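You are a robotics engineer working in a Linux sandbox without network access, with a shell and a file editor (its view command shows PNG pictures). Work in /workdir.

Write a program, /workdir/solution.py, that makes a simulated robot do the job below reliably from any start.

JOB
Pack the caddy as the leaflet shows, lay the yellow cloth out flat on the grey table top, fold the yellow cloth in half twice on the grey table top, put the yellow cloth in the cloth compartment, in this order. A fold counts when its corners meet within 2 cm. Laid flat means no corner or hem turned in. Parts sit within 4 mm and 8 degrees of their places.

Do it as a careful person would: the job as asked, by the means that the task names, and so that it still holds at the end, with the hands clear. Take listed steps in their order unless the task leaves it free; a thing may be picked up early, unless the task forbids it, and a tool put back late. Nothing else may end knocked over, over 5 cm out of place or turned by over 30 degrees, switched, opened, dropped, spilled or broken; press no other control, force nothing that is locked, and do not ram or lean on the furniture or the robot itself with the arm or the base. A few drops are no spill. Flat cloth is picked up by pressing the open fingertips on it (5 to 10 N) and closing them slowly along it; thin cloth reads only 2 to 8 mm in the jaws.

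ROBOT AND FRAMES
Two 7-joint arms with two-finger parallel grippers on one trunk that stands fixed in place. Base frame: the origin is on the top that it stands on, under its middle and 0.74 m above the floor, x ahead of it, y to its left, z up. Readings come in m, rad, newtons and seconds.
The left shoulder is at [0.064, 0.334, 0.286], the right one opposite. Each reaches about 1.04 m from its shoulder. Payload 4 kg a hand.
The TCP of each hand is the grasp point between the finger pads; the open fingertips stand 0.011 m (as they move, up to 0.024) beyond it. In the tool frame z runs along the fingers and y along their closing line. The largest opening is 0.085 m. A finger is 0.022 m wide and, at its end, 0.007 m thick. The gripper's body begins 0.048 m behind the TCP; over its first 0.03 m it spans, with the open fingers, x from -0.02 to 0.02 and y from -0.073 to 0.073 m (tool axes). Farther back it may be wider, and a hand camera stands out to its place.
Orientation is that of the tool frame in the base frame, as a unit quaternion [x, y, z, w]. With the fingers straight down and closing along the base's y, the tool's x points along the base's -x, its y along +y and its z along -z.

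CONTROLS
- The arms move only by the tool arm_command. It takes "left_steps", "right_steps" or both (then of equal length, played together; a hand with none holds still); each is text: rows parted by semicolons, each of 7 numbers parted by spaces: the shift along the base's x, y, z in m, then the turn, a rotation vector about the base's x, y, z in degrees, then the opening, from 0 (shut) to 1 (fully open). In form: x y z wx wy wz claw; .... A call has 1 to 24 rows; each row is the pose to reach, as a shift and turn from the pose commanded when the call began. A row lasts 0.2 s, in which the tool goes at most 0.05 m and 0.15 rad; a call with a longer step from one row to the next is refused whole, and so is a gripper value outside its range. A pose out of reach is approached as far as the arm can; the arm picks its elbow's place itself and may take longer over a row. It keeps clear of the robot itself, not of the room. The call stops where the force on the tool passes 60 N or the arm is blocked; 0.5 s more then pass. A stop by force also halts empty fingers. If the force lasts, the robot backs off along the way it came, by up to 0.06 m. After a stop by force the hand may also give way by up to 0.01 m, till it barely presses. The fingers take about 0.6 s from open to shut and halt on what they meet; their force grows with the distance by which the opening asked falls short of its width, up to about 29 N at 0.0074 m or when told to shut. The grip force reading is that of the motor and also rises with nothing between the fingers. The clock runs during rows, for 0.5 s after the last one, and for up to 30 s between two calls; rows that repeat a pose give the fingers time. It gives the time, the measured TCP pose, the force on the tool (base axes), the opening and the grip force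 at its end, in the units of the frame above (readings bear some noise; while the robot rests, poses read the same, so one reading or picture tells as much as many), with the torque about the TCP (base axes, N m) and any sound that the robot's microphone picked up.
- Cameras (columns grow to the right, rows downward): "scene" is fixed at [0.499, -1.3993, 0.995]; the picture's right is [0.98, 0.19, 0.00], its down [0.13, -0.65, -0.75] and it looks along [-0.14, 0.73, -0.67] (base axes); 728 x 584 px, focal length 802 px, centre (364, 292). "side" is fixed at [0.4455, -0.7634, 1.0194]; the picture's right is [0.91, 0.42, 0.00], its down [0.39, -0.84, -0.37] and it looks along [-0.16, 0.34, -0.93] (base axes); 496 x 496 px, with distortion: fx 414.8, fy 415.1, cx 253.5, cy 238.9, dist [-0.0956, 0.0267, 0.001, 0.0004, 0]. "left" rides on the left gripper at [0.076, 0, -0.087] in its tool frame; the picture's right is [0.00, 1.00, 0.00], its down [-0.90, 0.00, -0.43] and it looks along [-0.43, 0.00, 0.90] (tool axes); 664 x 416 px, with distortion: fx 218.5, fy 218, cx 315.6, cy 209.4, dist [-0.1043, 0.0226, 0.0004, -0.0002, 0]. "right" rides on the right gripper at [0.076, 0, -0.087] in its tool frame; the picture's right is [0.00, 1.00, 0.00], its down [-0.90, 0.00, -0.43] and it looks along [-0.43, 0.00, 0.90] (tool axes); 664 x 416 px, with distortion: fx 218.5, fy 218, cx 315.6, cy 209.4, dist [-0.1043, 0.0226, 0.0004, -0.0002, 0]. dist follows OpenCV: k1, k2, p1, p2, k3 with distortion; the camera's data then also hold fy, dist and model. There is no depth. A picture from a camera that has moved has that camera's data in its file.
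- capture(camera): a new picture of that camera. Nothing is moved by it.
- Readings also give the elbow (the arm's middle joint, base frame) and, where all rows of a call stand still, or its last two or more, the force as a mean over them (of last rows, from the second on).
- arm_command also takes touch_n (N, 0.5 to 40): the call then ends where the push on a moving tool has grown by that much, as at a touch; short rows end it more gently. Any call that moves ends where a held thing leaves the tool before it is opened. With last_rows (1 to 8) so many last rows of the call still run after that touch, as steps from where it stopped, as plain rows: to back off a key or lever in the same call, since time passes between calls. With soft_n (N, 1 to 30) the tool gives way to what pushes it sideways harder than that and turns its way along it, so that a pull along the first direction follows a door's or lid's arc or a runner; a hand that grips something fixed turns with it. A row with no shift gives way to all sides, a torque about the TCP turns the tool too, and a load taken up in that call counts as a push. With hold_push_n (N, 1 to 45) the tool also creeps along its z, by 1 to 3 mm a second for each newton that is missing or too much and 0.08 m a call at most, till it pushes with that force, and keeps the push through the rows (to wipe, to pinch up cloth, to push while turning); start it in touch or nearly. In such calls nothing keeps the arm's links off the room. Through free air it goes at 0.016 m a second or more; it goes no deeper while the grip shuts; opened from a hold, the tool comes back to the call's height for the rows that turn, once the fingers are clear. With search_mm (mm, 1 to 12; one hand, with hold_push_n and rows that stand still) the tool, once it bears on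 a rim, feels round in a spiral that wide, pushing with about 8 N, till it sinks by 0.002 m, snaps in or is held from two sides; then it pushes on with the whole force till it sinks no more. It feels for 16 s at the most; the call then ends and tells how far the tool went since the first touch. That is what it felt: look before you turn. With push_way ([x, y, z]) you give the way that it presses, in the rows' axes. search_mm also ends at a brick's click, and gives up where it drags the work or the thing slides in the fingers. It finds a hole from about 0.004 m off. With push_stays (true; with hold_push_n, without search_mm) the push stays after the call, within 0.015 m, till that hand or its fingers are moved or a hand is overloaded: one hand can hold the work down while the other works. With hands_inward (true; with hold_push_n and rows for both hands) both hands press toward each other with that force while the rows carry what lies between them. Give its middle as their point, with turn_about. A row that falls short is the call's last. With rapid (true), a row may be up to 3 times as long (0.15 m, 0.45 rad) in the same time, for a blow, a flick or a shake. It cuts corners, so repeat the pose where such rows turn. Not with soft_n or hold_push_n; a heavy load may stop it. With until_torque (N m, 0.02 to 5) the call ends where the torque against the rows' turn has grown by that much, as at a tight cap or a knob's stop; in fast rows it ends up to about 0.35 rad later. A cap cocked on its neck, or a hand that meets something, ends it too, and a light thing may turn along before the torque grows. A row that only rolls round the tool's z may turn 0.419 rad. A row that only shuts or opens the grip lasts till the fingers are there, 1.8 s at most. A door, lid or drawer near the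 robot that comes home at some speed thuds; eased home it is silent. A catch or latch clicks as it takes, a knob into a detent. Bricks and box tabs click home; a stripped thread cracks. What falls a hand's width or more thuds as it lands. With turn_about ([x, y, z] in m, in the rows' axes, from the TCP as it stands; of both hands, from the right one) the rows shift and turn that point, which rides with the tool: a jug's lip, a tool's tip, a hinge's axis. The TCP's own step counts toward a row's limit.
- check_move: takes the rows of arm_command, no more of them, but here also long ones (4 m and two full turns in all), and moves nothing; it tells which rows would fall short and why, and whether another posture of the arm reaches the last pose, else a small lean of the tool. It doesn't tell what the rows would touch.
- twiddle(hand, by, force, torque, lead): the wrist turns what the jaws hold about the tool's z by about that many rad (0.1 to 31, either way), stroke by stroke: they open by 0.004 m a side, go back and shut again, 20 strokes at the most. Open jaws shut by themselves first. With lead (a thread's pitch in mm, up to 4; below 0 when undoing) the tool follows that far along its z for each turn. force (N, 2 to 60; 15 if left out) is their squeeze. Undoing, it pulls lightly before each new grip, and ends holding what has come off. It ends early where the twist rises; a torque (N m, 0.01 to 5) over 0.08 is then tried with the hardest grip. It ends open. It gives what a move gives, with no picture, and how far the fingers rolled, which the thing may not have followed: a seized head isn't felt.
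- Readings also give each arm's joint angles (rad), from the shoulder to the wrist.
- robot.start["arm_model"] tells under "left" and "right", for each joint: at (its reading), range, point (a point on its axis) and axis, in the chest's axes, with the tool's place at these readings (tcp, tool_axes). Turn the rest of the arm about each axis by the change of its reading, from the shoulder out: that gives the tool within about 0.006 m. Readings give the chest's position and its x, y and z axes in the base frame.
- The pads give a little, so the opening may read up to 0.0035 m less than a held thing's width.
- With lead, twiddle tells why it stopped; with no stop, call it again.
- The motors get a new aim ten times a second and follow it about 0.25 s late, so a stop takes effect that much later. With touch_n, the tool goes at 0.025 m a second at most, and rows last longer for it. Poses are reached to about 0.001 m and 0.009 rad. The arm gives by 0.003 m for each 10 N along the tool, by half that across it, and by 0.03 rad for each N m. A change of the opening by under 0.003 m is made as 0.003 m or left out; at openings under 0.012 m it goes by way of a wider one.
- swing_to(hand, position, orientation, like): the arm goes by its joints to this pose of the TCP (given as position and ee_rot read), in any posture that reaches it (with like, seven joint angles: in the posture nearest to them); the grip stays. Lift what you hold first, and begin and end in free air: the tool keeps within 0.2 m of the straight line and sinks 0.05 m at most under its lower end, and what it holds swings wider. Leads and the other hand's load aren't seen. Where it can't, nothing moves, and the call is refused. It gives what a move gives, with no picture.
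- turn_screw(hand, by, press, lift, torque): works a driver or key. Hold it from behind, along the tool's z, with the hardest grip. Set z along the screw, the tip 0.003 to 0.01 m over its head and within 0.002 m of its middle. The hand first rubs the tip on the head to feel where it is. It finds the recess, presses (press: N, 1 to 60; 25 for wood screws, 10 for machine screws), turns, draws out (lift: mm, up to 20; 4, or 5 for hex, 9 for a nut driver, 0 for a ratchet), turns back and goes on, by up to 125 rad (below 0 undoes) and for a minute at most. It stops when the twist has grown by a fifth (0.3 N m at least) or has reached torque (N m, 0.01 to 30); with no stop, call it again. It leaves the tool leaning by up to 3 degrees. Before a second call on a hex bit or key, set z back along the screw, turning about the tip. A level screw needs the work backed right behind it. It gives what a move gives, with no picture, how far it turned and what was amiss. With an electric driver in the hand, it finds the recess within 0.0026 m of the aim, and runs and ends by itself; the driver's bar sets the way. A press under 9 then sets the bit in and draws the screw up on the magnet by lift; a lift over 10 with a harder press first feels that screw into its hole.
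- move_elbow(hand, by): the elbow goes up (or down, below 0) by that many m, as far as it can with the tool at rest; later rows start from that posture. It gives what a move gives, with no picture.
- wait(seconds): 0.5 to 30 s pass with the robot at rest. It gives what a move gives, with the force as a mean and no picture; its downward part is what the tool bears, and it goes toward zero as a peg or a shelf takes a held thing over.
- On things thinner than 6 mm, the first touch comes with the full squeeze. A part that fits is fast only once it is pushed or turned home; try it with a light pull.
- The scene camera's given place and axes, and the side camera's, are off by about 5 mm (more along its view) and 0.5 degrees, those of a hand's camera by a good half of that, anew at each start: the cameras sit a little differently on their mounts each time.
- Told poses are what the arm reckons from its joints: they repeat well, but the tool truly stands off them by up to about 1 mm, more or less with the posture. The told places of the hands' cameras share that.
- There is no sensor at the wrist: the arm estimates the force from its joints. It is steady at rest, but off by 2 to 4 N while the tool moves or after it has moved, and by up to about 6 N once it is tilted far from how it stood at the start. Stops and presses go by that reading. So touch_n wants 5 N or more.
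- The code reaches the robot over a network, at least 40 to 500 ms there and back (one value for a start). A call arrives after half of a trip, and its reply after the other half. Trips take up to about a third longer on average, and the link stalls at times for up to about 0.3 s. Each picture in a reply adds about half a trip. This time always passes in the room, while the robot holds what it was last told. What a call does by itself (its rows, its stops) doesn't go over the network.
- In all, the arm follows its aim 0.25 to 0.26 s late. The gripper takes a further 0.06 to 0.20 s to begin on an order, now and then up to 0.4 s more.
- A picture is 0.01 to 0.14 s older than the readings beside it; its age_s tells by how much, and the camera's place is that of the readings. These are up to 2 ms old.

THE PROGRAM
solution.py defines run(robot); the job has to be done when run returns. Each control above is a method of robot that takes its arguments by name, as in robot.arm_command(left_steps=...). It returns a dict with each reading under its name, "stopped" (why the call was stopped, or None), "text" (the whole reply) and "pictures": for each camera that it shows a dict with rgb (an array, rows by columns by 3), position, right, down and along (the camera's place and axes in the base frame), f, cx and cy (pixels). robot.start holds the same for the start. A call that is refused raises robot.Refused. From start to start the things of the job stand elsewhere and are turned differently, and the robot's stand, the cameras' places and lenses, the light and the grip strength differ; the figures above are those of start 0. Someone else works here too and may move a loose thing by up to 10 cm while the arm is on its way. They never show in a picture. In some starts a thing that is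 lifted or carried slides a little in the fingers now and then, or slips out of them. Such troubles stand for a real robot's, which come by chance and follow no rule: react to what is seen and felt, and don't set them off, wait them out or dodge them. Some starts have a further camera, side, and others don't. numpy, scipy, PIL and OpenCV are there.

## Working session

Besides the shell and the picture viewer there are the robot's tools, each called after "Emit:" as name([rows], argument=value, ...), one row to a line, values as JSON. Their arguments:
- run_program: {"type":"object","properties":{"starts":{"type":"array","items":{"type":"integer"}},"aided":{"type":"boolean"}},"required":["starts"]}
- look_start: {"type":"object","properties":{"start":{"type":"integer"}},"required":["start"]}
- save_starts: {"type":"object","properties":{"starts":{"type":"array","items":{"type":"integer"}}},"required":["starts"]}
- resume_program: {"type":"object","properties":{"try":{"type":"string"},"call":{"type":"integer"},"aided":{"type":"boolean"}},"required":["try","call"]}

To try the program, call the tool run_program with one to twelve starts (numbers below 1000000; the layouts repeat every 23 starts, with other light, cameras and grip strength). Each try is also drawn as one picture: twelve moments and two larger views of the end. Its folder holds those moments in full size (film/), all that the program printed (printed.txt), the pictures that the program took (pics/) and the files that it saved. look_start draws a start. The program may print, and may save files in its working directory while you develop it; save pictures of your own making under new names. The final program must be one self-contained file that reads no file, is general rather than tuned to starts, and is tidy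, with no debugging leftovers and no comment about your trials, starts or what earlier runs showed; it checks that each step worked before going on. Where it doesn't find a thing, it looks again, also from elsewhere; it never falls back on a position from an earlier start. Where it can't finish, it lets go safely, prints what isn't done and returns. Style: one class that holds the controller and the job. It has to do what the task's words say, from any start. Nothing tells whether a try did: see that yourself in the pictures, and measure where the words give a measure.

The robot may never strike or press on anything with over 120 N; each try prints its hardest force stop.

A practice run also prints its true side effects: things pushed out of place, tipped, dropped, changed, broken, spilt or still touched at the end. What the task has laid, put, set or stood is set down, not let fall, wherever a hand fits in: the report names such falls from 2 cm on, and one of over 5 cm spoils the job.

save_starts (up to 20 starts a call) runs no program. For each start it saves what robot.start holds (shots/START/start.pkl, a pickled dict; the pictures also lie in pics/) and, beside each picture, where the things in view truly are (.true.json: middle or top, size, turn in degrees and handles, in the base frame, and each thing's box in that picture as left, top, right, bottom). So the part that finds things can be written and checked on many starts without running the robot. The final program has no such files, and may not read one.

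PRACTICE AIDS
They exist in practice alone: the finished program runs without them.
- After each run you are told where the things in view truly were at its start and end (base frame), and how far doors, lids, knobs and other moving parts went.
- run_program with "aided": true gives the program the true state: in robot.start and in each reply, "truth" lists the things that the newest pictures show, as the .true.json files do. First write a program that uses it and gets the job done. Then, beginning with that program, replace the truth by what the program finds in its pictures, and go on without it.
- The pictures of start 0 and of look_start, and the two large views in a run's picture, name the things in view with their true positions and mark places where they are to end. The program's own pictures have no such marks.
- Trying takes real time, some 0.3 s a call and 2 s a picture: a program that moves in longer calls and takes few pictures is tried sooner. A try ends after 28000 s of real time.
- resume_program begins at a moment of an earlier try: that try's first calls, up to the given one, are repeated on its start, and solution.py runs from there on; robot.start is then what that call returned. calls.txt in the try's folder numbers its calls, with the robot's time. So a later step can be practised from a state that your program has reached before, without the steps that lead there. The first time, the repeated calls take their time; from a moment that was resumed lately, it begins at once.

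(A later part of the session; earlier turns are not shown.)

```bash
cd /workdir; cat src/a_head.py src/c_control.py; cat runs/081_start96/printed.txt | cut -c1-900; head -c 1500 runs/081_start96/log.txt
```

```text
"""Pack the optics caddy, lay the cloth out flat, fold it twice and stow it.

A pose is the array [x, y, z, yaw, lean_x, lean_y, opening] of a hand's TCP. At yaw 0 the fingers
point down and close along y, and the hand's camera looks ahead along x. The lean is the angle by
which the wrist is tipped away from the vertical, as a vector on the table.
"""
import collections
import itertools

import cv2
import numpy as np
from scipy import ndimage, optimize
from scipy.spatial.transform import Rotation

HANDS = ("left", "right")
OPEN = 0.085
UPPER_ARM, FOREARM, HAND_LENGTH = 0.42, 0.314, 0.31
TIP = 0.024                     # shut fingertips stand this far beyond the TCP
FINGER_WIDTH = 0.022
CAMERA_AT = np.array([0.076, 0, -0.087])     # a hand's camera in its tool frame
ROW_SHIFT, ROW_TURN, ROWS_A_CALL = 0.047, 0.14, 24

# The hand as balls in the tool frame: x, y, z, radius, growth of y with the opening.
HAND_BALLS = np.array(
    [(0, s * y, z, r, s * k) for s in (1, -1) for y, z, r, k in (
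        (0.003, 0.008, 0.011, 0.5), (0.008, -0.015, 0.014, 0.5),
        (0.022, -0.04, 0.019, 0.33), (0.043, -0.068, 0.021, 0.1))]
    + [(0, 0, -0.09, 0.04, 0), (0, 0, -0.135, 0.046, 0), (0, 0, -0.19, 0.046, 0),
       (0, 0, -0.25, 0.048, 0), (0, 0, -0.31, 0.062, 0), (-0.035, 0, -0.1, 0.028, 0),
       (0.075, 0, -0.1, 0.028, 0), (0.055, 0.02, -0.16, 0.032, 0),
       (0.055, -0.02, -0.16, 0.032, 0)])

# Colours, once the table is made neutral: hue and its tolerance in degrees, usual saturation.
COLOURS = {"red": (6, 10, 0.7), "orange": (23, 7, 0.66), "tan": (31, 7, 0.48),
           "yellow": (46, 10, 0.66), "green": (124, 25, 0.42), "teal": (177, 20, 0.36),
           "glass": (211, 10, 0.4), "blue": (223, 14, 0.52), "paper": (35, 25, 0.1)}

# A part has a hole in the caddy (x, y, radius), is held with the fingertips at a height where it
# has a width, and is made of turned pieces (from height, to height, their radii, colour).
Part = collections.namedtuple("Part", "hole tips width pieces radius height")
# A corner of the cloth's outline: its two edges' directions and straight lengths, and the angle between.
Corner = collections.namedtuple("Corner", "point edges lengths angle")
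# A grip on cloth: the fingers' middle, their closing direction, their opening, the hand's slide as they shut.
Grip = collections.namedtuple("Grip", "point closing opening slide")
# Where an outline falls short of a square: by how much, of which spot, and the direction outward.
Flaw = collections.namedtuple("Flaw", "depth spot way")
Sighting = collections.namedtuple("Sighting", "foot axis total share")


def turned(hole, tips, width, *pieces):
    return Part(np.array(hole), tips, width, pieces,
                max(piece[3] for piece in pieces), pieces[-1][1])


# The leaflet's steps in their order.
PARTS = {
    "orange cover glass pot": turned(
        (0.1197, -0.0634, 0.0205), 0.0235, 0.041,
        (0, 0.0245, 0.02, 0.02, "white"), (0.0245, 0.036, 0.0205, 0.0205, "orange")),
    "blue cover glass pot": turned(
        (0.1197, -0.002, 0.0205), 0.0235, 0.041,
        (0, 0.025, 0.02, 0.02, "white"), (0.025, 0.036, 0.0205, 0.0205, "blue")),
    "magnifying loupe": turned(
        (0.0622, -0.0714, 0.019), 0.0305, 0.028,
        (0, 0.022, 0.0185, 0.0185, None), (0.022, 0.0285, 0.0185, 0.0185, "dark"),
        (0.0285, 0.044, 0.0132, 0.0132, "dark"), (0.044, 0.044, 0.011, 0.011, "glass")),
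    "lens brush": turned(
        (0.0602, -0.0298, 0.0115), 0.025, 0.022,
        (0, 0.0405, 0.0104, 0.0104, "tan"), (0.0405, 0.048, 0.0065, 0.0065, "white"),
        (0.048, 0.0685, 0.0065, 0.0085, "dark"), (0.0685, 0.074, 0.0085, 0.0075, "dark")),
    "swab tube": turned(
        (0.0602, 0.0168, 0.0145), 0.048, 0.0285,
        (0, 0.028, 0.014, 0.014, "white"), (0.028, 0.066, 0.013, 0.013, "green"),
        (0.066, 0.08, 0.014, 0.014, "green")),
    "lens cleaner bottle": turned(
        (0.0602, 0.0673, 0.0175), 0.036, 0.034,
        (0, 0.0223, 0.017, 0.017, "white"), (0.0223, 0.0528, 0.016, 0.016, "teal"),
        (0.0528, 0.062, 0.016, 0.016, "white"), (0.062, 0.088, 0.0095, 0.0095, "white")),
    "air blower": turned(
        (0.1177, 0.0614, 0.0225), 0.024, 0.048,
        (0, 0.015, 0.0208, 0.0228, "red"), (0.015, 0.033, 0.0228, 0.024, "red"),
        (0.033, 0.05, 0.024, 0.0215, "red"), (0.05, 0.0705, 0.0215, 0.008, "red"),
        (0.0705, 0.098, 0.0045, 0.0018, "dark")),
}
CLOTH_SIDE, SEEN_SIDE = 0.285, 0.281    # its rim blurs into the table in a picture
FLAT_WITHIN = 0.0095                    # a corner that is turned in falls shorter than this
FOLD_OPENINGS = (0.039, 0.039, 0.045, 0.033, 0.055)     # for a pinch on the middle line and its repeats
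HEM_INSET, CREASE_INSET, LEDGE_INSET = 0.0105, 0.018, 0.0     # how far inside the outline the fingers pinch
LEDGE_TILT, FOLD_LEAN = 0.3, 0.3
FOLD_BIASES = (0.0055, 0.0025)          # how much of its length the upper half of each fold gives to the lower half
# The way of the cloth's middle line as it is lifted and swept down: ahead, up, and the share of the hands' lean.
SWEEP = np.array([(0, 0, 0), (0, 0.03, 0), (0, 0.148, 0), (-0.11, 0.142, 1), (-0.025, 0.114, 1), (0.04, 0.072, 1),
                  (0.095, 0.028, 1), (0.118, 0.014, 1), (0.132, 0.009, 1)])
# The hands' way from there as they let go: ahead, up, and their opening.
RELEASE = ((0.005, 0, 0.01), (0.013, 0.002, 0.028), (0.023, 0.005, 0.05), (0.023, 0.005, 0.05), (0.034, 0.016, 0.05),
           (0.04, 0.035, 0.05))
CADDY_SIZE = np.array([0.316, 0.204, 0.028])
CADDY_FLOOR, FOAM_TOP, FOAM_FROM = 0.006, 0.0255, 0.034
BAY_MIDDLE, BAY_SIZE = np.array([-0.0615, 0]), np.array([0.184, 0.196])     # the cloth compartment
LEAFLET_SIZE, LEAFLET_LEAN = np.array([0.42, 0.193, 0.265]), np.radians(26)
WALL = (np.pi / 4, 0.44)         # the direction of the wall behind the table, and its distance
TABLE_FRONT = -0.24             # where the table's front edge is, in that direction
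BENCH = np.array([0.22, 0.0])   # where both hands reach best
FOLD_SPOT = np.array([0.21, -0.06])     # where both hands can work side by side
UP, LEVEL_WAYS = np.eye(3)[2], np.eye(3)[:2]
HOVER = 0.11                    # the hands' height over cloth before they come down and after they let go
PINCH_PUSH = 8                  # newtons with which the fingertips press on cloth as they shut
DRAGS = (0.02, 0.05, 0.08, 0.11)    # how far hanging cloth may be swept along the table as it is laid
# How the hands end as they lay cloth down, back from its leading edge and up: laid out, or doubled back on it.
LAID_OUT, DOUBLED_BACK = ((0.055, 0.03), (0.02, 0.008), (0, 0.003)), ((0.065, 0.08), (0.12, 0.035), (0.145, 0.006))
LOOK_HEIGHT = 0.36              # clear of everything on the table
# Spots to look at, along the wall and toward it, and the way to face, which together cover the table.
LOOKOUTS = ((0.62, -0.03, 90), (0.3, 0.12, 180), (0.8, -0.08, 120), (0.45, -0.12, 40), (0.7, 0.1, 330))


class Unfinished(Exception):
    """A step of the job could not be done."""


class Job:
    """The robot's controller, its sight, and the steps of the job."""

    def __init__(self, robot):
        self.robot = robot
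        self.state = robot.start
        chest = np.array(robot.start["chest position"])
        self.shoulder = {}
        for hand in HANDS:
            points = robot.start["arm_model"][hand]["point"]
            self.shoulder[hand] = chest + [points[0][0], points[0][1], points[1][2]]
        self.opening = {hand: min(robot.start[hand + "_width"], OPEN) for hand in HANDS}
        self.mount = {hand: np.zeros(6) for hand in HANDS}
        self.leaflet = None
        self.caddy = None
        self.parts = {}
        self.packed = []
        self.fallen = {}
        self.held = None
        self.cloth = None
        self.released = np.zeros((0, 2))
        self.loose = []     # for each fold, the direction of the side where its hems lie
        self.one_layer = 0.002      # what the jaws read on a pleat of one layer
        self.dice = np.random.default_rng(0)
        self.grey = {}

    # ---- Poses and clearance ----

    def bearing(self, hand, poses):
        """The direction from the shoulder to the wrist."""
        poses = np.asarray(poses)
        wrist = poses[..., :2] + HAND_LENGTH * poses[..., 4:6] - self.shoulder[hand][:2]
        return np.arctan2(wrist[..., 1], wrist[..., 0])

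    def unwound(self, hand, poses):
        """The same poses with whole turns added, so that the first lies in the wrist's range."""
        poses = np.array(poses, float)
        first = poses.reshape(-1, 7)[0]
        poses[..., 3] -= 2 * np.pi * np.floor((first[3] - self.bearing(hand, first)) / (2 * np.pi))
        return poses

    def pose(self, hand):
        turn = Rotation.from_quat(self.state[hand + "_ee_rot"])
        back = -turn.apply([0, 0, 1])
        lean = unit(back[:2]) * np.arctan2(np.hypot(back[0], back[1]), back[2])
        ahead = (Rotation.from_rotvec([lean[1], -lean[0], 0]) * turn).apply([-1, 0, 0])
        return self.unwound(
            hand, [*self.state[hand + "_position"], angle_of(ahead), *lean, self.opening[hand]])

    def elbows(self, hand, wrists):
        """Where the elbow is at its highest for each place of the wrist."""
        shoulder = self.shoulder[hand]
        span = np.linalg.norm(wrists - shoulder, axis=-1, keepdims=True)
        along = (wrists - shoulder) / span
        outward = UP - along * along[..., 2:]
        outward /= np.linalg.norm(outward, axis=-1, keepdims=True)
        foot = np.minimum((span ** 2 + UPPER_ARM ** 2 - FOREARM ** 2) / (2 * span), UPPER_ARM)
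        return shoulder + along * foot + outward * np.sqrt(UPPER_ARM ** 2 - foot ** 2)

    def links(self, hand, angles):
        """Points on the joints' axes and the TCP, and the axes, at joint angles."""
        model = self.robot.start["arm_model"][hand]
        points, axes = np.array([*model["point"], model["tcp"]]), np.array(model["axis"])
        for joint, angle in enumerate(angles - model["at"]):
            turn = Rotation.from_rotvec(axes[joint] * angle).as_matrix().T
            points[joint:] = points[joint] + (points[joint:] - points[joint]) @ turn
            axes[joint:] = axes[joint:] @ turn
        return points, axes

    def elbow_track(self, hand, poses):
        """Where the elbow will be along poses, as the arm follows them with the least motion of its joints."""
        angles, poses = np.array(self.state[hand + "_joint angles"]), np.r_[[self.pose(hand)], poses]
        turns = attitude(poses[1:]) * attitude(poses[:-1]).inv()
        track = []
        for step in np.c_[np.diff(poses[:, :3], axis=0), turns.as_rotvec()].tolist() + [np.zeros(6)]:
            points, axes = self.links(hand, angles)
            track.append(points[3])
            angles += np.linalg.pinv(np.c_[np.cross(axes, points[7] - points[:7]), axes].T, 0.01) @ step
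        return self.state[hand + "_elbow"] + np.array(track[1:]) - track[0]

    def body(self, hand, poses):
        """Balls that cover the hand and the arm, elbow up: centres for each pose, radii, and the arm's span."""
        local = np.repeat(HAND_BALLS[None, :, :3], len(poses), 0)
        local[..., 1] += poses[:, 6:7] * HAND_BALLS[:, 4]
        centres = poses[:, None, :3] + local @ attitude(poses).as_matrix().transpose(0, 2, 1)
        wrist = wrist_of(poses)
        elbow = self.elbows(hand, wrist)
        forearm = [wrist + (elbow - wrist) * share for share in (0.25, 0.5, 0.75, 1)]
        return (np.concatenate([centres, np.stack(forearm, 1)], 1), np.r_[HAND_BALLS[:, 3], 0.05, 0.05, 0.06, 0.08],
                np.linalg.norm(wrist - self.shoulder[hand], axis=1))

    def distance(self, points, skip=()):
        """How far points are from the robot's columns and from what stands on the table."""
        flat, height = points[..., :2], points[..., 2]

        def upright(gap, top):
            return np.where((gap > 0) & (height > top), np.hypot(gap, height - top),
                            np.maximum(gap, height - top))

        columns = [((0, 0), 0.052, 0.11), ((-0.03, 0), 0.04, 0.6)]
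        columns += [(shoulder[:2], 0.05, 0.34) for shoulder in self.shoulder.values()]
        for name, foot, axis in self.parts_over_caddy((name, *stance) for name, stance in self.parts.items()):
            if name not in skip:
                part = PARTS[name]
                ends = foot + np.outer((0, 0.5, 1), axis) * part.height
                top = ends[:, 2].max() + part.radius * np.hypot(*axis[:2])
                columns += [(end[:2], part.radius, top) for end in ends[:1 if abs(axis[2]) > 0.99 else 3]]
        gaps = [upright(np.linalg.norm(flat - middle, axis=-1) - radius, top)
                for middle, radius, top in columns]
        if self.caddy is not None and "caddy" not in skip:
            local = self.in_caddy(flat)
            gap = np.maximum(from_box(np.abs(local) - CADDY_SIZE[:2] / 2),
                             -from_box(np.abs(local - BAY_MIDDLE) - BAY_SIZE / 2))
            gaps.append(upright(gap, CADDY_SIZE[2]))
        if self.leaflet is not None:
            gaps.append(self.room_distance(points))
        return np.min(gaps, 0)

    def slack(self, hand, poses, skip=()):
        """For each pose the least margin, in m, to obstacles, to the reach and to the wrist's stop."""
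        poses = np.atleast_2d(poses)
        centres, radii, span = self.body(hand, poses)
        clear = (self.distance(centres, skip) - radii).min(1)
        floor = (centres[:, 8:, 2] - radii[8:]).min(1)
        bearing, forearm = self.bearing(hand, poses), centres[:, -1] - centres[:, -2]
        outward, leans = heading(bearing), poses[:, 4:6].T
        bend = np.arctan2(-(forearm[:, :2].T * outward).sum(0), forearm[:, 2]) + (leans * outward).sum(0)
        roll = (leans * across(outward)).sum(0) * bend / (bend ** 2 + 0.04)     # the forearm's, in leaning sideways
        twist = poses[:, 3] - bearing - np.pi
        twist = np.maximum(np.abs(twist) + 0.3, np.abs(twist - np.arctan(roll)) + 0.2)
        return np.min([clear, floor, span - 0.25, 0.73 - span, (np.pi - twist) * 0.15], 0)

    def apart(self, left, right):
        """The gap between the two arms, pose by pose."""
        a, a_radii, _ = self.body("left", np.atleast_2d(left))
        b, b_radii, _ = self.body("right", np.atleast_2d(right))
        gaps = np.linalg.norm(a[:, :, None] - b[:, None], axis=-1) - a_radii[:, None] - b_radii
        return gaps.min((1, 2))

    def margin(self, paths, skip=(), standing=None):
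        """The least margin along the paths of one hand or both; a hand with none stands still."""
        both = {**(standing or {hand: self.pose(hand) for hand in HANDS}), **paths}
        return min(self.apart(both["left"], both["right"]).min(),
                   *(self.slack(hand, path, skip).min() for hand, path in paths.items()))

    # ---- Motion ----

    def between(self, hand, start, goal, shares, swing):
        """Poses on the way to a goal: straight, or swinging round the shoulder."""
        poses = start + np.outer(shares, goal - start)
        if swing:
            a, b = start[:2] - self.shoulder[hand][:2], goal[:2] - self.shoulder[hand][:2]
            radius = np.interp(shares, (0, 1), (np.linalg.norm(a), np.linalg.norm(b)))
            angle = np.interp(shares, (0, 1), (angle_of(a), angle_of(b)))
            poses[:, :2] = self.shoulder[hand][:2] + (radius * heading(angle)).T
        return poses

    def rows(self, waypoints, step=ROW_SHIFT, swing=False, starts=None):
        """Cut the waypoints of one hand or both into rows that begin at the starts, or at the present poses."""
        at = starts or {hand: self.pose(hand) for hand in waypoints}
        paths = {hand: [] for hand in waypoints}
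        for goals in zip(*(np.atleast_2d(points) for points in waypoints.values())):
            goals = dict(zip(waypoints, goals))
            count = 1
            for hand, goal in goals.items():
                poses = self.between(hand, at[hand], goal, np.linspace(0, 1, 9), swing)
                turns = attitude(poses[1:]) * attitude(poses[:-1]).inv()
                count = max(count, 8 * np.linalg.norm(np.diff(poses[:, :3], axis=0), axis=1).max() / step,
                            8 * turns.magnitude().max() / ROW_TURN)
            shares = np.linspace(0, 1, int(np.ceil(count)) + 1)[1:]
            for hand, goal in goals.items():
                paths[hand].append(self.between(hand, at[hand], goal, shares, swing))
            at = goals
        return {hand: np.concatenate(legs) for hand, legs in paths.items()}

    def play(self, paths, **options):
        """Send rows to the arms. Tells whether they ran to their end."""
        done, count = 0, max(len(path) for path in paths.values())
        while done < count:
            chunk = np.array_split(np.arange(done, count), -((done - count) // ROWS_A_CALL))[0]
            if "left" in paths and "hold_push_n" not in options:
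                chunk = chunk[:self.keep_elbow_off_wall(np.asarray(paths["left"])[chunk])]
                if not len(chunk):
                    return False
            done += len(chunk)
            steps = {}
            for hand, path in paths.items():
                poses = np.asarray(path)[chunk]
                turns = attitude(poses) * Rotation.from_quat(self.state[hand + "_ee_rot"]).inv()
                table = np.c_[poses[:, :3] - self.state[hand + "_position"],
                              turns.as_rotvec(degrees=True), np.clip(poses[:, 6] / OPEN, 0, 1)]
                steps[hand + "_steps"] = "; ".join(
                    " ".join(f"{value:.5f}" for value in row) for row in table)
            try:
                self.state = self.robot.arm_command(**steps, **options)
            except self.robot.Refused:
                return False
            self.opening.update({hand: path[chunk[-1]][6] for hand, path in paths.items()})
            if self.state["stopped"]:
                return False
        return True

    def obstructed(self):
        return any(word in str(self.state.get("stopped")) for word in ("limit", "blocked"))

    def keep_elbow_off_wall(self, poses):
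        """Raise the left elbow if it is about to swing near the wall. Tells how many poses it may follow."""
        def clear(gap):
            nearness = np.r_[[self.state["left_elbow"]], self.elbow_track("left", poses)][:, :2] @ heading(WALL[0])
            return np.r_[nearness[1:] < max(WALL[1] - gap, nearness[0] + 0.002), False].argmin()

        if clear(0.09) < min(len(poses), 4):
            self.raise_elbow("left")
        return max(clear(0.09), min(clear(0.062), 2))

    def raise_elbow(self, hand):
        try:
            self.state = self.robot.move_elbow(hand=hand, by=0.2)
        except self.robot.Refused:
            pass

    def untwist(self, hand):
        """Bring an arm that has wound itself up back to its plain posture. The hand must be high and empty."""
        angles, pose = self.state[hand + "_joint angles"], self.pose(hand)
        if abs(angles[2]) < 0.5 or pose[2] < 0.33:
            return
        sense, bearing = (-1 if hand == "left" else 1), self.bearing(hand, pose)
        like = [sense * bearing, 0.1, 0, angles[3], 0, np.pi - 0.1 - angles[3], sense * (pose[3] - bearing - np.pi)]
        try:
            self.state = self.robot.swing_to(hand=hand, position=list(self.state[hand + "_position"]),
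                                             orientation=list(self.state[hand + "_ee_rot"]),
                                             like=[float(angle) for angle in like])
        except self.robot.Refused:
            self.raise_elbow(hand)

    def move(self, waypoints, step=ROW_SHIFT, **options):
        return self.play(self.rows(waypoints, step), **options)

    def rise(self, hands, height):
        """Go straight up till the TCP is at least this high."""
        poses = {hand: self.pose(hand) for hand in hands}
        low = {hand: raised(pose, height - pose[2]) for hand, pose in poses.items()
               if pose[2] < height - 0.003}
        return not low or self.move(low)

    def home(self, hand):
        """A pose beside the robot that leaves the cloth and the other arm free."""
        away = -0.6 if hand == "left" else -0.15
        place = self.shoulder[hand][:2] + 0.29 * heading(away)
        return self.unwound(hand, [*place, 0.36, away + 2.3, 0, 0, self.opening[hand]])

    def ways(self, starts, goals):
        """Waypoints that may take hands from their starts to their goals: plain ones, then ones drawn by lot."""
        def over(height, middle):
            ends = {hand: [raised(pose, max(height - pose[2], 0)) for pose in (starts[hand], goal)]
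                    for hand, goal in goals.items()}
            return {hand: [start, *middle(hand, start, end), end, goals[hand]] for hand, (start, end) in ends.items()}

        def by_lot(hand, start, end):
            shares = np.sort(np.clip(self.dice.uniform(-0.5, 1.5, 2), 0, 1))
            spread = self.dice.random() * np.array([0.15, 0.15, 0, 0, 0.15, 0.15, 0])
            return start + np.outer(shares, end - start) + self.dice.normal(0, spread, (2, 7))

        for height, first in itertools.product((0, 0.2, 0.28, 0.36), (None, *goals) if len(goals) == 2 else [None]):
            yield over(height, lambda hand, start, end: [end if hand == first else start] if first else []), True
        for count in range(300):
            yield over(self.dice.uniform(0.1, 0.4), by_lot), count % 3 == 0

    def route(self, starts, goals):
        """Rows through free air that take hands from their starts to their goals; None if no way is clear."""
        def margin(poses):
            return self.margin({hand: poses[hand] for hand in goals}, standing=starts)

        if margin(goals) < -0.003:
            return None
        needed = min(0.02, margin(starts), margin(goals)) - 0.003
        best = -np.inf, None
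        for count, (waypoints, swing) in enumerate(self.ways(starts, goals)):
            paths = self.rows(waypoints, swing=swing, starts=starts)
            best = max(best, (margin(paths), paths), key=lambda way: way[0])
            if best[0] >= (needed if count < 60 else min(needed, 0.003)):
                break
        return best[1] if best[0] >= min(needed, 0) - 0.003 else None

    def travel(self, goals, detour=True):
        """Take hands through free air to their goals, by way of their homes if need be."""
        goals = {hand: self.unwound(hand, goal) for hand, goal in goals.items()}
        for _ in range(2):
            paths = self.route({hand: self.pose(hand) for hand in HANDS}, goals)
            if paths is None:
                break
            played = self.play(paths)
            for hand in goals:
                if hand == "left" or self.held is None:
                    self.untwist(hand)
            if played and all(np.linalg.norm(self.pose(hand)[:3] - goal[:3]) < 0.01 for hand, goal in goals.items()):
                return True
            if self.held is not None and not self.holds():
                return False
        return detour and self.go_home() and self.travel(goals, False)

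    def go_home(self):
        return any(all(self.travel({hand: self.home(hand) for hand in hands}, False) for hands in order)
                   for order in ([HANDS], [["right"], ["left"]], [["left"], ["right"]]))

    def width(self, hand):
        return self.state[hand + "_width"]
; 24a 43A 42a 38a 34a 34a 42A 66A! 34a 34a 35a 48A 46A 47a 43a 42A 41a 49A 63A 93g25> 91g22P 95g22sNot done: lay out, fold and stow the cloth (time cap).
 end 887s
[1]  t=1 rt=2 l n=3 p=[0.3721, -0.0487, 0.3609] F=[1.1, 0.4, 0.5] w=0.0851 g=0.0 q=[0.9, 0.4, 0.0, 1.1, -0.0, 1.6, 2.3] ev=0.26 
[1]  t=1 rt=2 r n=3 p=[0.4695, -0.596, 0.3604] F=[0.0, 1.4, -1.2] w=0.0851 g=0.1 q=[-0.3, 0.4, 0.5, 1.2, -0.2, 1.6, -2.4] ev=-0.10 
[2]  t=6 rt=5 l n=18 p=[0.2997, 0.1659, 0.3588] F=[0.6, -1.2, 1.1] w=0.0851 g=0.1 q=[0.8, -0.1, 0.2, 1.8, 0.0, 1.4, 0.8] ev=0.28 
[2]  t=6 rt=5 r n=18 p=[0.3473, -0.3731, 0.3597] F=[0.2, -0.8, 1.1] w=0.0851 g=0.1 q=[0.0, -0.1, 0.1, 1.7, 0.0, 1.5, -0.8] ev=-0.21 
[3]  t=8 rt=4 r n=12 p=[0.4271, -0.4506, 0.36] F=[-1.2, 2.1, 1.1] w=0.0851 g=0.1 q=[-0.1, 0.2, 0.3, 1.5, -0.1, 1.5, -2.0] ev=-0.15 
[4] cap 0 right  ([[0.105, -0.177, 0.001], [0.201, -0.192, 0.015], [0.313, -0.252, 0.001], [0.159, -0.301, 0.001]], 0.24)
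[5]  t=12 rt=4 r n=14 p=[0.2867, -0.1175, 0.3596] F=[0.1, 1.0, 0.7] w=0.0851 g=0.1 q=[0.5, 0.0, -0.3, 1.7, -0.0, 1.4, -1.5] ev=-0.19 
[6] cap 1 right  ([[0.105, -0.177, 0.001], [0.201, -0.192, 0.015], [0.313, -0.252, 0.001], [0.159, -0.301, 0.001]], 0.24)
[7]  t=18 rt=5 r n=16 p=[0.5442, -0.5259, 0.1403] F=[-0.9, 0.1, 0.4] w=0.0851 g=0.0 q=[-0.5, 0.7, -0.2, 1.5, 0.2, 1.0, 1.0] ev=-0.13 
[8] cap 2 right  ([[0.105, -0.177, 0.001], [0.201, -0.192, 0.015], [0.313, -0.252, 0.001], [0.159, -0.301, 0.001]], 0.24)
[9]  t=21 rt=4 r n=14 p=[0.5447, -0.4627, 0.14] F=[-1.4, 1.6, -0.4] w=0.0851 g=0.1 q=[-0.1, 0.6, 0.2, 1.6, -0.1, 1.0, -0.4] ev=-0.05 
[10] cap 3 right  ([[0.105, -0.177, 0.001], [0.201, -0.192, 0.015], [0.313, 
```

```bash
cd /workdir; cat aid.py; diff src_bak_080/i_fold.py src/i_fold.py; diff src_bak_080/g_cloth.py src/g_cloth.py; diff src_bak_080/a_head.py src/a_head.py
```

```text
"""dev subclass: logging, truth"""
import sys, time, pickle, traceback
from core import *
import core
np.set_printoptions(precision=3,suppress=True,linewidth=200)
class Tap:
    def __init__(s,robot,job): s._r=robot; s._j=job; s.start=robot.start; s.Refused=robot.Refused; s.n=0
    def __getattr__(s,k):
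        f=getattr(s._r,k)
        def g(**kw):
            t=time.time(); r=f(**kw); s.n+=1; j=s._j
            if 'truth' in r and k=='capture': j.truth.update({a['name']:a for a in r['truth']})
            if k=='capture':
                c=kw['camera']; j.shots.append(dict(cam=c,tag=j.tag,pic=r['pictures'][c],truth=r.get('truth'),n=s.n,mount=j.mount.get(c,np.zeros(6)).copy(),read={a:b for a,b in j.state.items() if a not in('pictures','truth','arm_model','text')},marks=[]))
                cl={a['name']:a for a in r.get('truth') or []}.get('yellow cloth')
                j.log(f'[{s.n}] cap {len(j.shots)-1} {c} {j.tag}',cl and (cl['own_corners'],cl['lies_open']) or '')
            elif 'left_position' in r:
                for h in HANDS:
                    if h+'_steps' in kw or kw.get('hand')==h:
                        j.log(f"[{s.n}] {k[:5] if k!='arm_command' else ''} t={r['time']:.0f} rt={time.time()-t:.0f} {h[0]} n={kw.get(h+'_steps','').count(';')+1} p={r[h+'_position']} F={r[h+'_wrist_force']} w={r[h+'_width']} g={r[h+'_grip_force']} q={np.round(r[h+'_joint angles'],1).tolist()} ev={(r[h+'_elbow'][0]+r[h+'_elbow'][1])*.707:.2f} {str(r['stopped'] or '')[:100]}")
            return r
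        return g
class Dev(Job):
    def __init__(s,robot):
        s.LOG=open('log.txt','w'); s.shots=[]; s.tag=''; s.truth={a['name']:a for a in robot.start.get('truth') or []}
        st=dict(robot.start)
        if 'arm_model' not in st:
            S=pickle.load(open('/workdir/shots/1/start.pkl','rb')); st['arm_model']=S['arm_model']; st['chest position']=S['chest position']
        t=Tap(robot,s); t.start=st
        Job.__init__(s,t)
        for h in HANDS:
            if st[h+'_grip_force']>8: s.opening[h]=0.0
    def log(s,*a): print(*a,file=s.LOG,flush=True)
    def note(s,*a): s.log('##',*a)
    def cap(s,c,tag): s.tag=tag; v=s.look(c); s.tag=''; return v
    def own(s): return np.array(s.truth['yellow cloth']['own_corners'])[:,:2]
    def dump(s): pickle.dump(s.shots,open('shots.pkl','wb'))
def main(robot,job,cls=Dev):
    d=cls(robot)
    try: job(d)
    except Exception: traceback.print_exc()
    d.dump()
def true_room(d,T):
    l=T['leaflet']; ex=heading(np.radians(l['yaw'])); c=np.array(l['centre'][:2])-ex*.21-across(ex)*.0965
    d.leaflet=np.r_[c,np.radians(l['yaw'])]
    cd=T['optics caddy']; d.caddy=np.array([*cd['centre'][:2],np.radians(cd['yaw'])])
def layout(k):
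    import json
    T={}
    for c in('scene','left','right','side'):
        for t in json.load(open(f'/workdir/shots/{k%23}/pics/000_{c}.true.json'))['things']: T[t['name']]=t
    return T
def my_start():
    import os,re
    return int(re.search(r'start(\d+)',os.getcwd()).group(1))
52c52,53
<         Leaning the hands as they sweep it down keeps the upper half from sliding past the lower one.
---
>         The first fold leaves a ledge of the lower layer showing; in the second a tilted hand pinches that ledge, so
>         that both layers rise together. Leaning the hands as they sweep keeps the upper half from sliding past the lower.
54,59c55,65
<         forward, line = unit(frame[2:].sum(0) - frame[:2].sum(0)), unit(frame[1] + frame[2] - frame[0] - frame[3])
<         inset = (HEM_INSET + (CREASE_INSET if self.loose else HEM_INSET)) / 2
<         insets = inset - 0.002 * (SWEEP[:, 1] > 0.1).cumsum().clip(0, 1)
<         sides = (frame[[0, 3]].mean(0), line), (frame[[1, 2]].mean(0), -line)
<         lines = [np.c_[middle + np.outer(insets, inward) + np.outer(SWEEP[:, 0], forward), SWEEP[:, 1]]
<                  for middle, inward in sides]
---
>         ends = np.array([frame[[0, 3]].mean(0), frame[[1, 2]].mean(0)])
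>         forward, line = unit(frame[2:].sum(0) - frame[:2].sum(0)), unit(ends[1] - ends[0])
>         ends -= FOLD_BIASES[len(self.loose)] * forward
>         insets, tilts = np.full(2, HEM_INSET), np.zeros((2, 2))
>         if self.loose:
>             hems = int(line @ self.loose[0] > 0)
>             ends[1 - hems] += forward * ((ends[hems] - ends[1 - hems]) @ forward) / 2
>             insets[[hems, 1 - hems]], tilts[hems] = (LEDGE_INSET, CREASE_INSET), LEDGE_TILT * unit(ends[hems] - ends[1 - hems])
>         sides, slack = list(zip(ends, (line, -line))), 0.002 * (SWEEP[:, 1] > 0.1).cumsum().clip(0, 1)
>         lines = [np.c_[end + np.outer(inset - slack, inward) + np.outer(SWEEP[:, 0], forward), SWEEP[:, 1]]
>                  for (end, inward), inset in zip(sides, insets)]
61d66
<         openings = dict.fromkeys(HANDS, max(FOLD_OPENINGS))
63c68,69
<             dict(zip(hands, lines)), yaws, openings, steady=True, leans=np.outer(FOLD_LEAN * SWEEP[:, 2], forward)), hands)
---
>             dict(zip(hands, lines)), yaws, dict.fromkeys(HANDS, max(FOLD_OPENINGS)), tilts=dict(zip(hands, tilts)),
>             steady=True, leans=np.outer(FOLD_LEAN * SWEEP[:, 2], forward)), hands)
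66c72
<                 "sides": dict(zip(hands, sides)), "inset": inset, "gathered": {}}
---
>                 "sides": dict(zip(hands, sides)), "gathered": {}}
76,93c82,90
<     def pinch_middle(self, plan, hands, opening):
<         """Pinch ends of the cloth's middle line.
< 
<         Where two hems lie on each other and the jaws read as for one, the pleat is let stand and gathered higher.
<         """
<         def pinch(some, opening):
<             self.pinch({hand: opened(plan["paths"][hand][0], opening) for hand in some}, dict.fromkeys(some, np.zeros(2)), HANDS)
< 
<         pinch(hands, opening)
<         plan["gathered"].update(dict.fromkeys(hands, opening))
<         if not self.loose:
<             self.one_layer = min(self.width(hand) for hand in hands) if self.grips_hold(hands) else self.one_layer
<         for hand in hands:
<             if self.loose and plan["sides"][hand][1] @ self.loose[0] < 0 and self.width(hand) < self.one_layer + 0.00015:
<                 self.move({hand: raised(self.pose(hand), 0.003)})
<                 self.let_go([hand], FOLD_OPENINGS[0])
<                 pinch([hand], FOLD_OPENINGS[0])
<                 plan["gathered"][hand] += FOLD_OPENINGS[0] - 0.008
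---
>     def pinch_fault(self, plan, hand):
>         """How to shift a pinch on the middle line that has missed a layer, jammed or taken uneven halves; else None."""
>         forward, (_, inward) = plan["forward"], plan["sides"][hand]
>         behind, ahead = self.halves(hand, forward)
>         uneven = ahead - behind - 2 * FOLD_BIASES[len(self.loose)]
>         least = self.one_layer + 0.0003 if self.loose and inward @ self.loose[0] < 0 else 0.0006
>         if least < self.width(hand) < 0.006 and abs(uneven) < 0.02:
>             return None
>         return np.clip(uneven / 4, -0.006, 0.006) * forward
98c95
<         A pleat that stays wide in the jaws lets the lower layer slip. Tells whether the hands hold the cloth well.
---
>         Tells whether the hands hold the cloth well.
100,104c97,99
<         forward, paths, hands = plan["forward"], plan["paths"], HANDS
<         for hand, (middle, inward) in plan["sides"].items():
<             inset = CREASE_INSET if self.loose and inward @ self.loose[0] > 0 else HEM_INSET
<             bend = np.clip((nearest(self.cloth, middle) - middle) @ inward, -0.01, 0.01)
<             paths[hand][:, :2] += (inset - plan["inset"] + bend) * inward
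---
>         paths, hands = plan["paths"], HANDS
>         for hand, (end, inward) in plan["sides"].items():
>             paths[hand][:, :2] += np.clip((nearest(self.cloth, end) - end) @ inward, -0.01, 0.01) * inward
106c101,102
<             self.pinch_middle(plan, hands, opening)
---
>             self.pinch({hand: opened(paths[hand][0], opening) for hand in hands}, dict.fromkeys(hands, np.zeros(2)), HANDS)
>             plan["gathered"].update(dict.fromkeys(hands, opening))
108,113c104,107
<             faults = {}
<             for hand in hands:
<                 behind, ahead = self.halves(hand, forward)
<                 if not 0.0006 < self.width(hand) < 0.006 or abs(ahead - behind) > 0.02:
<                     faults[hand] = np.clip((ahead - behind) / 4, -0.006, 0.006)
<             if not faults:
---
>             faults = {hand: self.pinch_fault(plan, hand) for hand in hands}
>             hands = [hand for hand in hands if faults[hand] is not None]
>             if not hands:
>                 self.one_layer = max(self.width(hand) for hand in HANDS)
116d109
<             hands = list(faults)
118,119c111,112
<             for hand, shift in faults.items():
<                 paths[hand][:, :2] += shift * forward
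---
>             for hand in hands:
>                 paths[hand][:, :2] += faults[hand]
132,134c125,127
<         self.move({hand: [self.pose(hand) + np.r_[ahead * forward, up, 0, 0, 0, gap] for ahead, up, gap in (
<             (0.005, 0, 0.01), (0.013, 0.002, 0.028), (0.023, 0.005, 0.05), (0.023, 0.005, 0.05), (0.036, 0.016, 0.05),
<             (0.05, 0.035, 0.05))] for hand in HANDS})
---
>         if not self.move({hand: [self.pose(hand) + np.r_[ahead * forward, up, 0, 0, 0, gap] for ahead, up, gap in RELEASE]
>                           for hand in HANDS}):
>             self.let_go(HANDS, 0.05)
219c212,215
<         self.let_go(["right"], 0.024)
---
>         self.let_go(["right"], 0.046)
>         wipe = self.plan_spread(tip_of(path[-1])[:2] - 0.045 * ahead, ahead, (0.07, 0.06), CADDY_FLOOR)
>         if wipe:
>             self.spread(*wipe)
75c75
<     def tracks(self, hand, tips, yaws, opening, steady=False, upright=0, leans=(0, 0)):
---
>     def tracks(self, hand, tips, yaws, opening, tilt, steady=False, upright=0, leans=(0, 0)):
78,79c78,79
<         A steady hand keeps one pitch all the way. Any other changes it as little as it can, and begins
<         the more upright the higher that weight is.
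---
>         A steady hand keeps one pitch all the way, as near to the tilt as it can. Any other changes it as
>         little as it can, and begins the more upright the higher that weight is.
97c97,98
<             return list(zip(poses.transpose(1, 0, 2), slack.min(0), 0.02 * np.abs(pitches) + 0.08 * pitches ** 2))
---
>             off = np.abs(pitches - heading(yaws[0]) @ tilt)
>             return list(zip(poses.transpose(1, 0, 2), slack.min(0), (0.02 * off + 0.08 * off ** 2) * (1 + 10 * np.hypot(*tilt))))
112c113
<     def plan_hands(self, tips, yaws, openings, flips=(0, np.pi), **manner):
---
>     def plan_hands(self, tips, yaws, openings, flips=(0, np.pi), tilts=None, **manner):
121,123c122,124
<         options = [[option for flip in flips
<                     for option in self.tracks(hand, tips[hand], yaws[hand] + flip, openings[hand], **manner)]
<                    for hand in tips]
---
>         options = [[option for flip in flips for option in self.tracks(
>             hand, tips[hand], yaws[hand] + flip, openings[hand], tilts[hand] if tilts else np.zeros(2), **manner)]
>             for hand in tips]
87,88c87,90
< FOLD_OPENINGS = (0.039, 0.039, 0.045, 0.033, 0.071)     # for a pinch on the middle line and its repeats
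< HEM_INSET, CREASE_INSET, FOLD_LEAN = 0.0105, 0.018, 0.3
---
> FOLD_OPENINGS = (0.039, 0.039, 0.045, 0.033, 0.055)     # for a pinch on the middle line and its repeats
> HEM_INSET, CREASE_INSET, LEDGE_INSET = 0.0105, 0.018, 0.0     # how far inside the outline the fingers pinch
> LEDGE_TILT, FOLD_LEAN = 0.3, 0.3
> FOLD_BIASES = (0.0055, 0.0025)          # how much of its length the upper half of each fold gives to the lower half
90,91c92,96
< SWEEP = np.array([(0, 0, 0), (0, 0.03, 0), (0, 0.145, 0), (-0.11, 0.139, 1), (0, 0.108, 1), (0.045, 0.07, 1),
<                   (0.085, 0.028, 1), (0.115, 0.014, 1), (0.13, 0.009, 1)])
---
> SWEEP = np.array([(0, 0, 0), (0, 0.03, 0), (0, 0.148, 0), (-0.11, 0.142, 1), (-0.025, 0.114, 1), (0.04, 0.072, 1),
>                   (0.095, 0.028, 1), (0.118, 0.014, 1), (0.132, 0.009, 1)])
> # The hands' way from there as they let go: ahead, up, and their opening.
> RELEASE = ((0.005, 0, 0.01), (0.013, 0.002, 0.028), (0.023, 0.005, 0.05), (0.023, 0.005, 0.05), (0.034, 0.016, 0.05),
>            (0.04, 0.035, 0.05))
```

```bash
cd /workdir; grep -n -A22 -E "cap [0-9]+ right S(4|9)\b" runs/081_start96/log.txt | cut -c1-210 | head -60; for k in 86 87 88 89 90 91 92 93 94 95 97; do head -1 runs/081_start$k/printed.txt | cut -c1-250; done
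```

```text
105:[90] cap 12 right S4 ([[0.211, -0.209, 0.002], [0.292, 0.045, 0.013], [0.226, 0.1, 0.001], [0.196, 0.052, 0.016]], 0.35)
106-[91]  t=258 rt=4 r n=15 p=[0.3463, -0.3729, 0.3602] F=[-1.3, 1.8, 0.3] w=0.0851 g=0.1 q=[-0.1, -0.1, 0.0, 1.7, -0.0, 1.5, -0.8] ev=-0.21 
107-[92]  t=262 rt=4 l n=13 p=[0.2122, -0.1851, 0.11] F=[-0.6, -0.6, 1.4] w=0.0297 g=0.0 q=[1.3, 0.7, -0.0, 1.5, 0.0, 1.0, 0.6] ev=0.15 
108-[93]  t=263 rt=3 l n=4 p=[0.2137, -0.1851, 0.0265] F=[-0.2, 1.1, 2.8] w=0.0297 g=0.2 q=[1.3, 0.9, -0.0, 1.5, 0.0, 0.8, 0.6] ev=0.13 
109-[94]  t=264 rt=6 l n=2 p=[0.2143, -0.1856, 0.0258] F=[-0.1, 1.8, 5.4] w=0.0297 g=0.6 q=[1.3, 0.9, -0.0, 1.5, 0.0, 0.8, 0.6] ev=0.13 
110-[95]  t=267 rt=16 l n=7 p=[0.2139, -0.1868, 0.0261] F=[1.6, 2.3, 8.9] w=0.0021 g=20.1 q=[1.3, 0.9, -0.0, 1.5, 0.0, 0.8, 0.6] ev=0.13 
111-[96]  t=268 rt=6 l n=2 p=[0.2137, -0.1863, 0.0263] F=[2.3, 0.6, 2.8] w=0.0021 g=19.1 q=[1.3, 0.9, -0.0, 1.5, 0.0, 0.8, 0.6] ev=0.13 
112-[97]  t=273 rt=35 l n=20 p=[0.2198, -0.0062, 0.4534] F=[1.0, -1.0, -1.0] w=0.0021 g=19.9 q=[1.1, 0.2, -0.0, 1.2, 0.0, 1.8, 0.4] ev=0.26 
113-[98]  t=275 rt=14 l n=7 p=[0.2203, 0.1796, 0.4531] F=[0.4, -1.1, -0.8] w=0.0021 g=19.3 q=[1.0, -0.2, 0.2, 1.6, 0.0, 1.8, 0.8] ev=0.30 
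114-[99]  t=278 rt=22 l n=15 p=[0.22, 0.033, 0.2129] F=[1.5, 0.4, 1.6] w=0.0021 g=19.5 q=[1.1, 0.2, -0.0, 2.0, 0.0, 1.0, 0.5] ev=0.26 
115-[100]  t=282 rt=28 l n=14 p=[0.2196, -0.1943, 0.0271] F=[0.7, 1.0, 2.2] w=0.0021 g=18.8 q=[1.3, 0.9, 0.0, 1.5, -0.0, 0.8, 0.3] ev=0.12 
116-[101]  t=284 rt=16 l n=8 p=[0.2201, -0.1949, 0.0244] F=[0.0, 2.4, 5.8] w=0.04 g=0.1 q=[1.3, 0.9, 0.0, 1.5, -0.0, 0.8, 0.3] ev=0.12 
117-[102]  t=285 rt=5 l n=2 p=[0.2195, -0.1941, 0.1079] F=[-1.4, 0.9, 1.3] w=0.04 g=0.1 q=[1.3, 0.8, 0.0, 1.4, -0.0, 1.0, 0.3] ev=0.14 
118-[103]  t=289 rt=5 l n=13 p=[0.2994, 0.1667, 0.3607] F=[1.3, -0.6, 0.8] w=0.04 g=0.1 q=[0.8, -0.1, 0.2, 1.7, 0.0, 1.5, 0.8] ev=0.28 
119-[104]  t=292 rt=5 r n=15 p=[0.208, -0.0662, 0.3395] F=[-0.3, 1.4, 0.9] w=0.0851 g=0.0 q=[0.5, 0.0, -0.6, 1.8, 0.0, 1.4, -0.3] ev=-0.20 
120-[105] swing t=295 rt=2 r n=1 p=[0.2084, -0.0664, 0.3396] F=[-0.3, 1.5, 0.9] w=0.0851 g=0.1 q=[0.5, 0.0, -0.6, 1.8, 0.0, 1.4, -0.3] ev=-0.20 
121-[106] cap 13 right S5 ([[0.224, -0.214, 0.005], [0.305, 0.035, 0.009], [0.227, 0.104, 0.001], [0.186, 0.042, 0.001]], 0.35)
122-[107]  t=299 rt=6 r n=15 p=[0.3463, -0.373, 0.3599] F=[0.2, 0.7, 1.5] w=0.0851 g=0.0 q=[-0.1, -0.1, 0.0, 1.7, 0.0, 1.5, -0.8] ev=-0.21 
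123-[108]  t=301 rt=3 l n=8 p=[0.2143, 0.0931, 0.1108] F=[-1.2, 0.9, 1.1] w=0.0292 g=0.0 q=[1.0, 0.3, -0.0, 2.3, 0.0, 0.5, 0.2] ev=0.26 
124-[109]  t=303 rt=5 l n=4 p=[0.2139, 0.0929, 0.0269] F=[1.1, 1.8, 2.5] w=0.0292 g=0.2 q=[1.0, 0.6, -0.0, 2.4, 0.0, 0.2, 0.1] ev=0.24 
125-[110]  t=304 rt=8 l n=2 p=[0.2141, 0.0926, 0.0264] F=[-0.6, 2.8, 5.9] w=0.0292 g=0.1 q=[1.0, 0.6, -0.0, 2.4, 0.0, 0.2, 0.1] ev=0.24 
126-[111]  t=306 rt=20 l n=7 p=[0.2151, 0.0925, 0.0267] F=[1.5, 1.6, 7.5] w=0.0007 g=21.9 q=[1.0, 0.6, -0.0, 2.4, 0.0, 0.2, 0.1] ev=0.24 
127-[112]  t=308 rt=8 l n=2 p=[0.2134, 0.093, 0.0276] F=[0.4, 0.0, 0.2] w=0.0007 g=21.4 q=[1.0, 0.5, -0.0, 2.4, 0.0, 0.2, 0.1] ev=0.24 
--
210:[167] cap 17 right S9 ([[0.101, 0.053, 0.005], [0.13, 0.051, 0.001], [0.383, -0.009, 0.001], [0.238, 0.01, 0.001]], 0.36)
211-[168]  t=445 rt=4 r n=13 p=[0.3466, -0.374, 0.3598] F=[0.0, 1.9, 0.6] w=0.0849 g=0.0 q=[0.1, -0.1, 0.3, 1.7, 0.0, 1.4, -0.9] ev=-0.21 
212-[169]  t=447 rt=3 l n=9 p=[0.1505, 0.0951, 0.1102] F=[1.6, 1.6, 0.2] w=0.0288 g=0.1 q=[1.1, 0.3, -0.1, 2.3, 0.0, 0.7, -0.2] ev=0.24 
213-[170]  t=449 rt=3 l n=4 p=[0.1508, 0.097, 0.0284] F=[-0.1, 0.5, 0.6] w=0.0288 g=0.1 q=[1.1, 0.6, -0.1, 2.4, 0.1, 0.4, -0.2] ev=0.21 
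214-[171]  t=450 rt=3 l n=2 p=[0.1509, 0.0968, 0.0265] F=[0.3, -0.5, 7.3] w=0.0292 g=0.0 q=[1.1, 0.6, -0.1, 2.4, 0.1, 0.3, -0.2] ev=0.21 
215-[172]  t=458 rt=27 l n=7 p=[0.1505, 0.0968, 0.0269] F=[1.0, 1.0, 7.8] w=0.0 g=6.0 q=[1.1, 0.6, -0.1, 2.4, 0.1, 0.4, -0.2] ev=0.21 
216-[173]  t=459 rt=4 l n=2 p=[0.1503, 0.0976, 0.0278] F=[0.4, 1.0, -1.3] w=0.0 g=6.4 q=[1.1, 0.6, -0.1, 2.4, 0.1, 0.4, -0.2] ev=0.21 
217-[174]  t=460 rt=6 l n=3 p=[0.1503, 0.0976, 0.0278] F=[0.3, 1.1, -1.4] w=0.04 g=0.0 q=[1.1, 0.6, -0.1, 2.4, 0.1, 0.4, -0.2] ev=0.21 
218-[175]  t=461 rt=3 l n=2 p=[0.1509, 0.0975, 0.1105] F=[1.2, -1.0, -1.0] w=0.04 g=0.0 q=[1.0, 0.3, -0.2, 2.3, 0.0, 0.7, -0.2] ev=0.25 
219-[176]  t=464 rt=2 l n=9 p=[0.2987, 0.1665, 0.3596] F=[-0.2, -0.5, 0.6] w=0.04 g=0.0 q=[0.6, -0.1, 0.0, 1.7, 0.0, 1.5, 0.8] ev=0.28 
220-[177]  t=467 rt=3 r n=14 p=[0.212, 0.0302, 0.3404] F=[-0.1, -0.4, 1.4] w=0.0849 g=0.1 q=[0.9, 0.2, -0.3, 1.5, 0.1, 1.4, -2.0] ev=-0.10 
221-[178] cap 18 right S10 ([[0.1, 0.054, 0.005], [0.13, 0.055, 0.001], [0.381, -0.01, 0.001], [0.237, 0.011, 0.001]], 0.36)
222-[179]  t=471 rt=4 r n=14 p=[0.3477, -0.374, 0.3607] F=[-0.3, 1.4, 1.0] w=0.0849 g=0.0 q=[0.1, -0.1, 0.2, 1.7, 0.0, 1.5, -0.9] ev=-0.21 
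223-[180]  t=474 rt=3 l n=9 p=[0.1525, 0.1015, 0.1095] F=[1.8, 0.8, -0.1] w=0.0288 g=0.0 q=[1.0, 0.3, -0.2, 2.3, 0.1, 0.7, -0.2] ev=0.25 
224-[181]  t=475 rt=3 l n=4 p=[0.1525, 0.1015, 0.0283] F=[0.3, 0.6, 1.1] w=0.0288 g=0.0 q=[1.1, 0.6, -0.1, 2.4, 0.1, 0.4, -0.2] ev=0.22 
225-[182]  t=476 rt=4 l n=2 p=[0.1529, 0.1013, 0.0265] F=[0.1, -0.1, 6.6] w=0.0292 g=0.1 q=[1.1, 0.6, -0.1, 2.4, 0.1, 0.4, -0.2] ev=0.21 
226-[183]  t=478 rt=11 l n=7 p=[0.1528, 0.1014, 0.0269] F=[2.2, 0.2, 6.3] w=0.0012 g=19.2 q=[1.1, 0.6, -0.1, 2.4, 0.1, 0.4, -0.2] ev=0.21 
227-[184]  t=480 rt=5 l n=2 p=[0.1523, 0.1013, 0.0288] F=[1.3, 1.4, -0.9] w=0.0012 g=19.5 q=[1.1, 0.6, -0.1, 2.4, 0.1, 0.4, -0.2] ev=0.21 
228-[185]  t=485 rt=23 l n=22 p=[0.2201, 0.0074, 0.4537] F=[-0.5, 0.2, 0.8] w=0.0012 g=18.6 q=[0.9, 0.1, -0.2, 1.2, 0.0, 1.8, 0.4] ev=0.28 
229-[186]  t=487 rt=9 l n=7 p=[0.22, -0.1771, 0.4549] F=[1.4, 3.3, 1.8] w=0.0012 g=18.2 q=[1.1, 0.5, -0.2, 0.8, 0.1, 1.7, 0.3] ev=0.22 
230-[187]  t=490 rt=11 l n=15 p=[0.22, -0.0333, 0.2141] F=[-0.2, 1.1, -0.2] w=0.0012 g=19.1 q=[1.0, 0.4, -0.2, 1.8, 0.1, 1.1, 0.3] ev=0.25 
231-[188]  t=494 rt=11 l n=14 p=[0.2192, 0.1866, 0.0288] F=[2.0, -0.7, 0.3] w=0.0012 g=19.2 q=[1.0, 0.6, 0.0, 2.4, 0.4, 0.4, 0.2] ev=0.23 
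232-[189]  t=496 rt=6 l n=8 p=[0.2197, 0.1875, 0.0265] F=[1.8, 1.7, 5.3] w=0.0405 g=0.3 q=[1.0, 0.6, 0.0, 2.4, 0.4, 0.4, 0.2] ev=0.23 
; 19a 42A 40A 40a 37a 37a 36a 34A 34a 41A 46A 90g23> 91g24P 94g19X 97g15s 97g14 HURRY
; 21a 31A 62A 94g15> 94g17X 96g12s 95g17s 95g12 [S7]A 98g11 HURRY
; 22a 57A 70A 56A 78P 81P 81A 96g13 HURRY
; 24a 26a 60A 88A 87A 98g20> 96g24s 96g15s 98g11 HURRY
; 22a 31A 47A 71A 98g12> 94g17P 97g10s 97g6 HURRY
; 19a 31A 59A 97g24> 95g15X 97g10X 98g7 HURRY
; 20A 29a 37A 80A 95g10P 97g5 HURRY
; 21A 32A 46A 74A 96g19> 94g21s 95g10 HURRY
; 22a 55A 75A 95g36> 96g19P 98g10X 99g7
; 23A 37A 89g22> 92g16X 96g7s 96g9X 96g7
; 22a 40A 39A 44A 44A 41a 24a 40A 64A 94g21P 95g19X 98g12 HURRY
```

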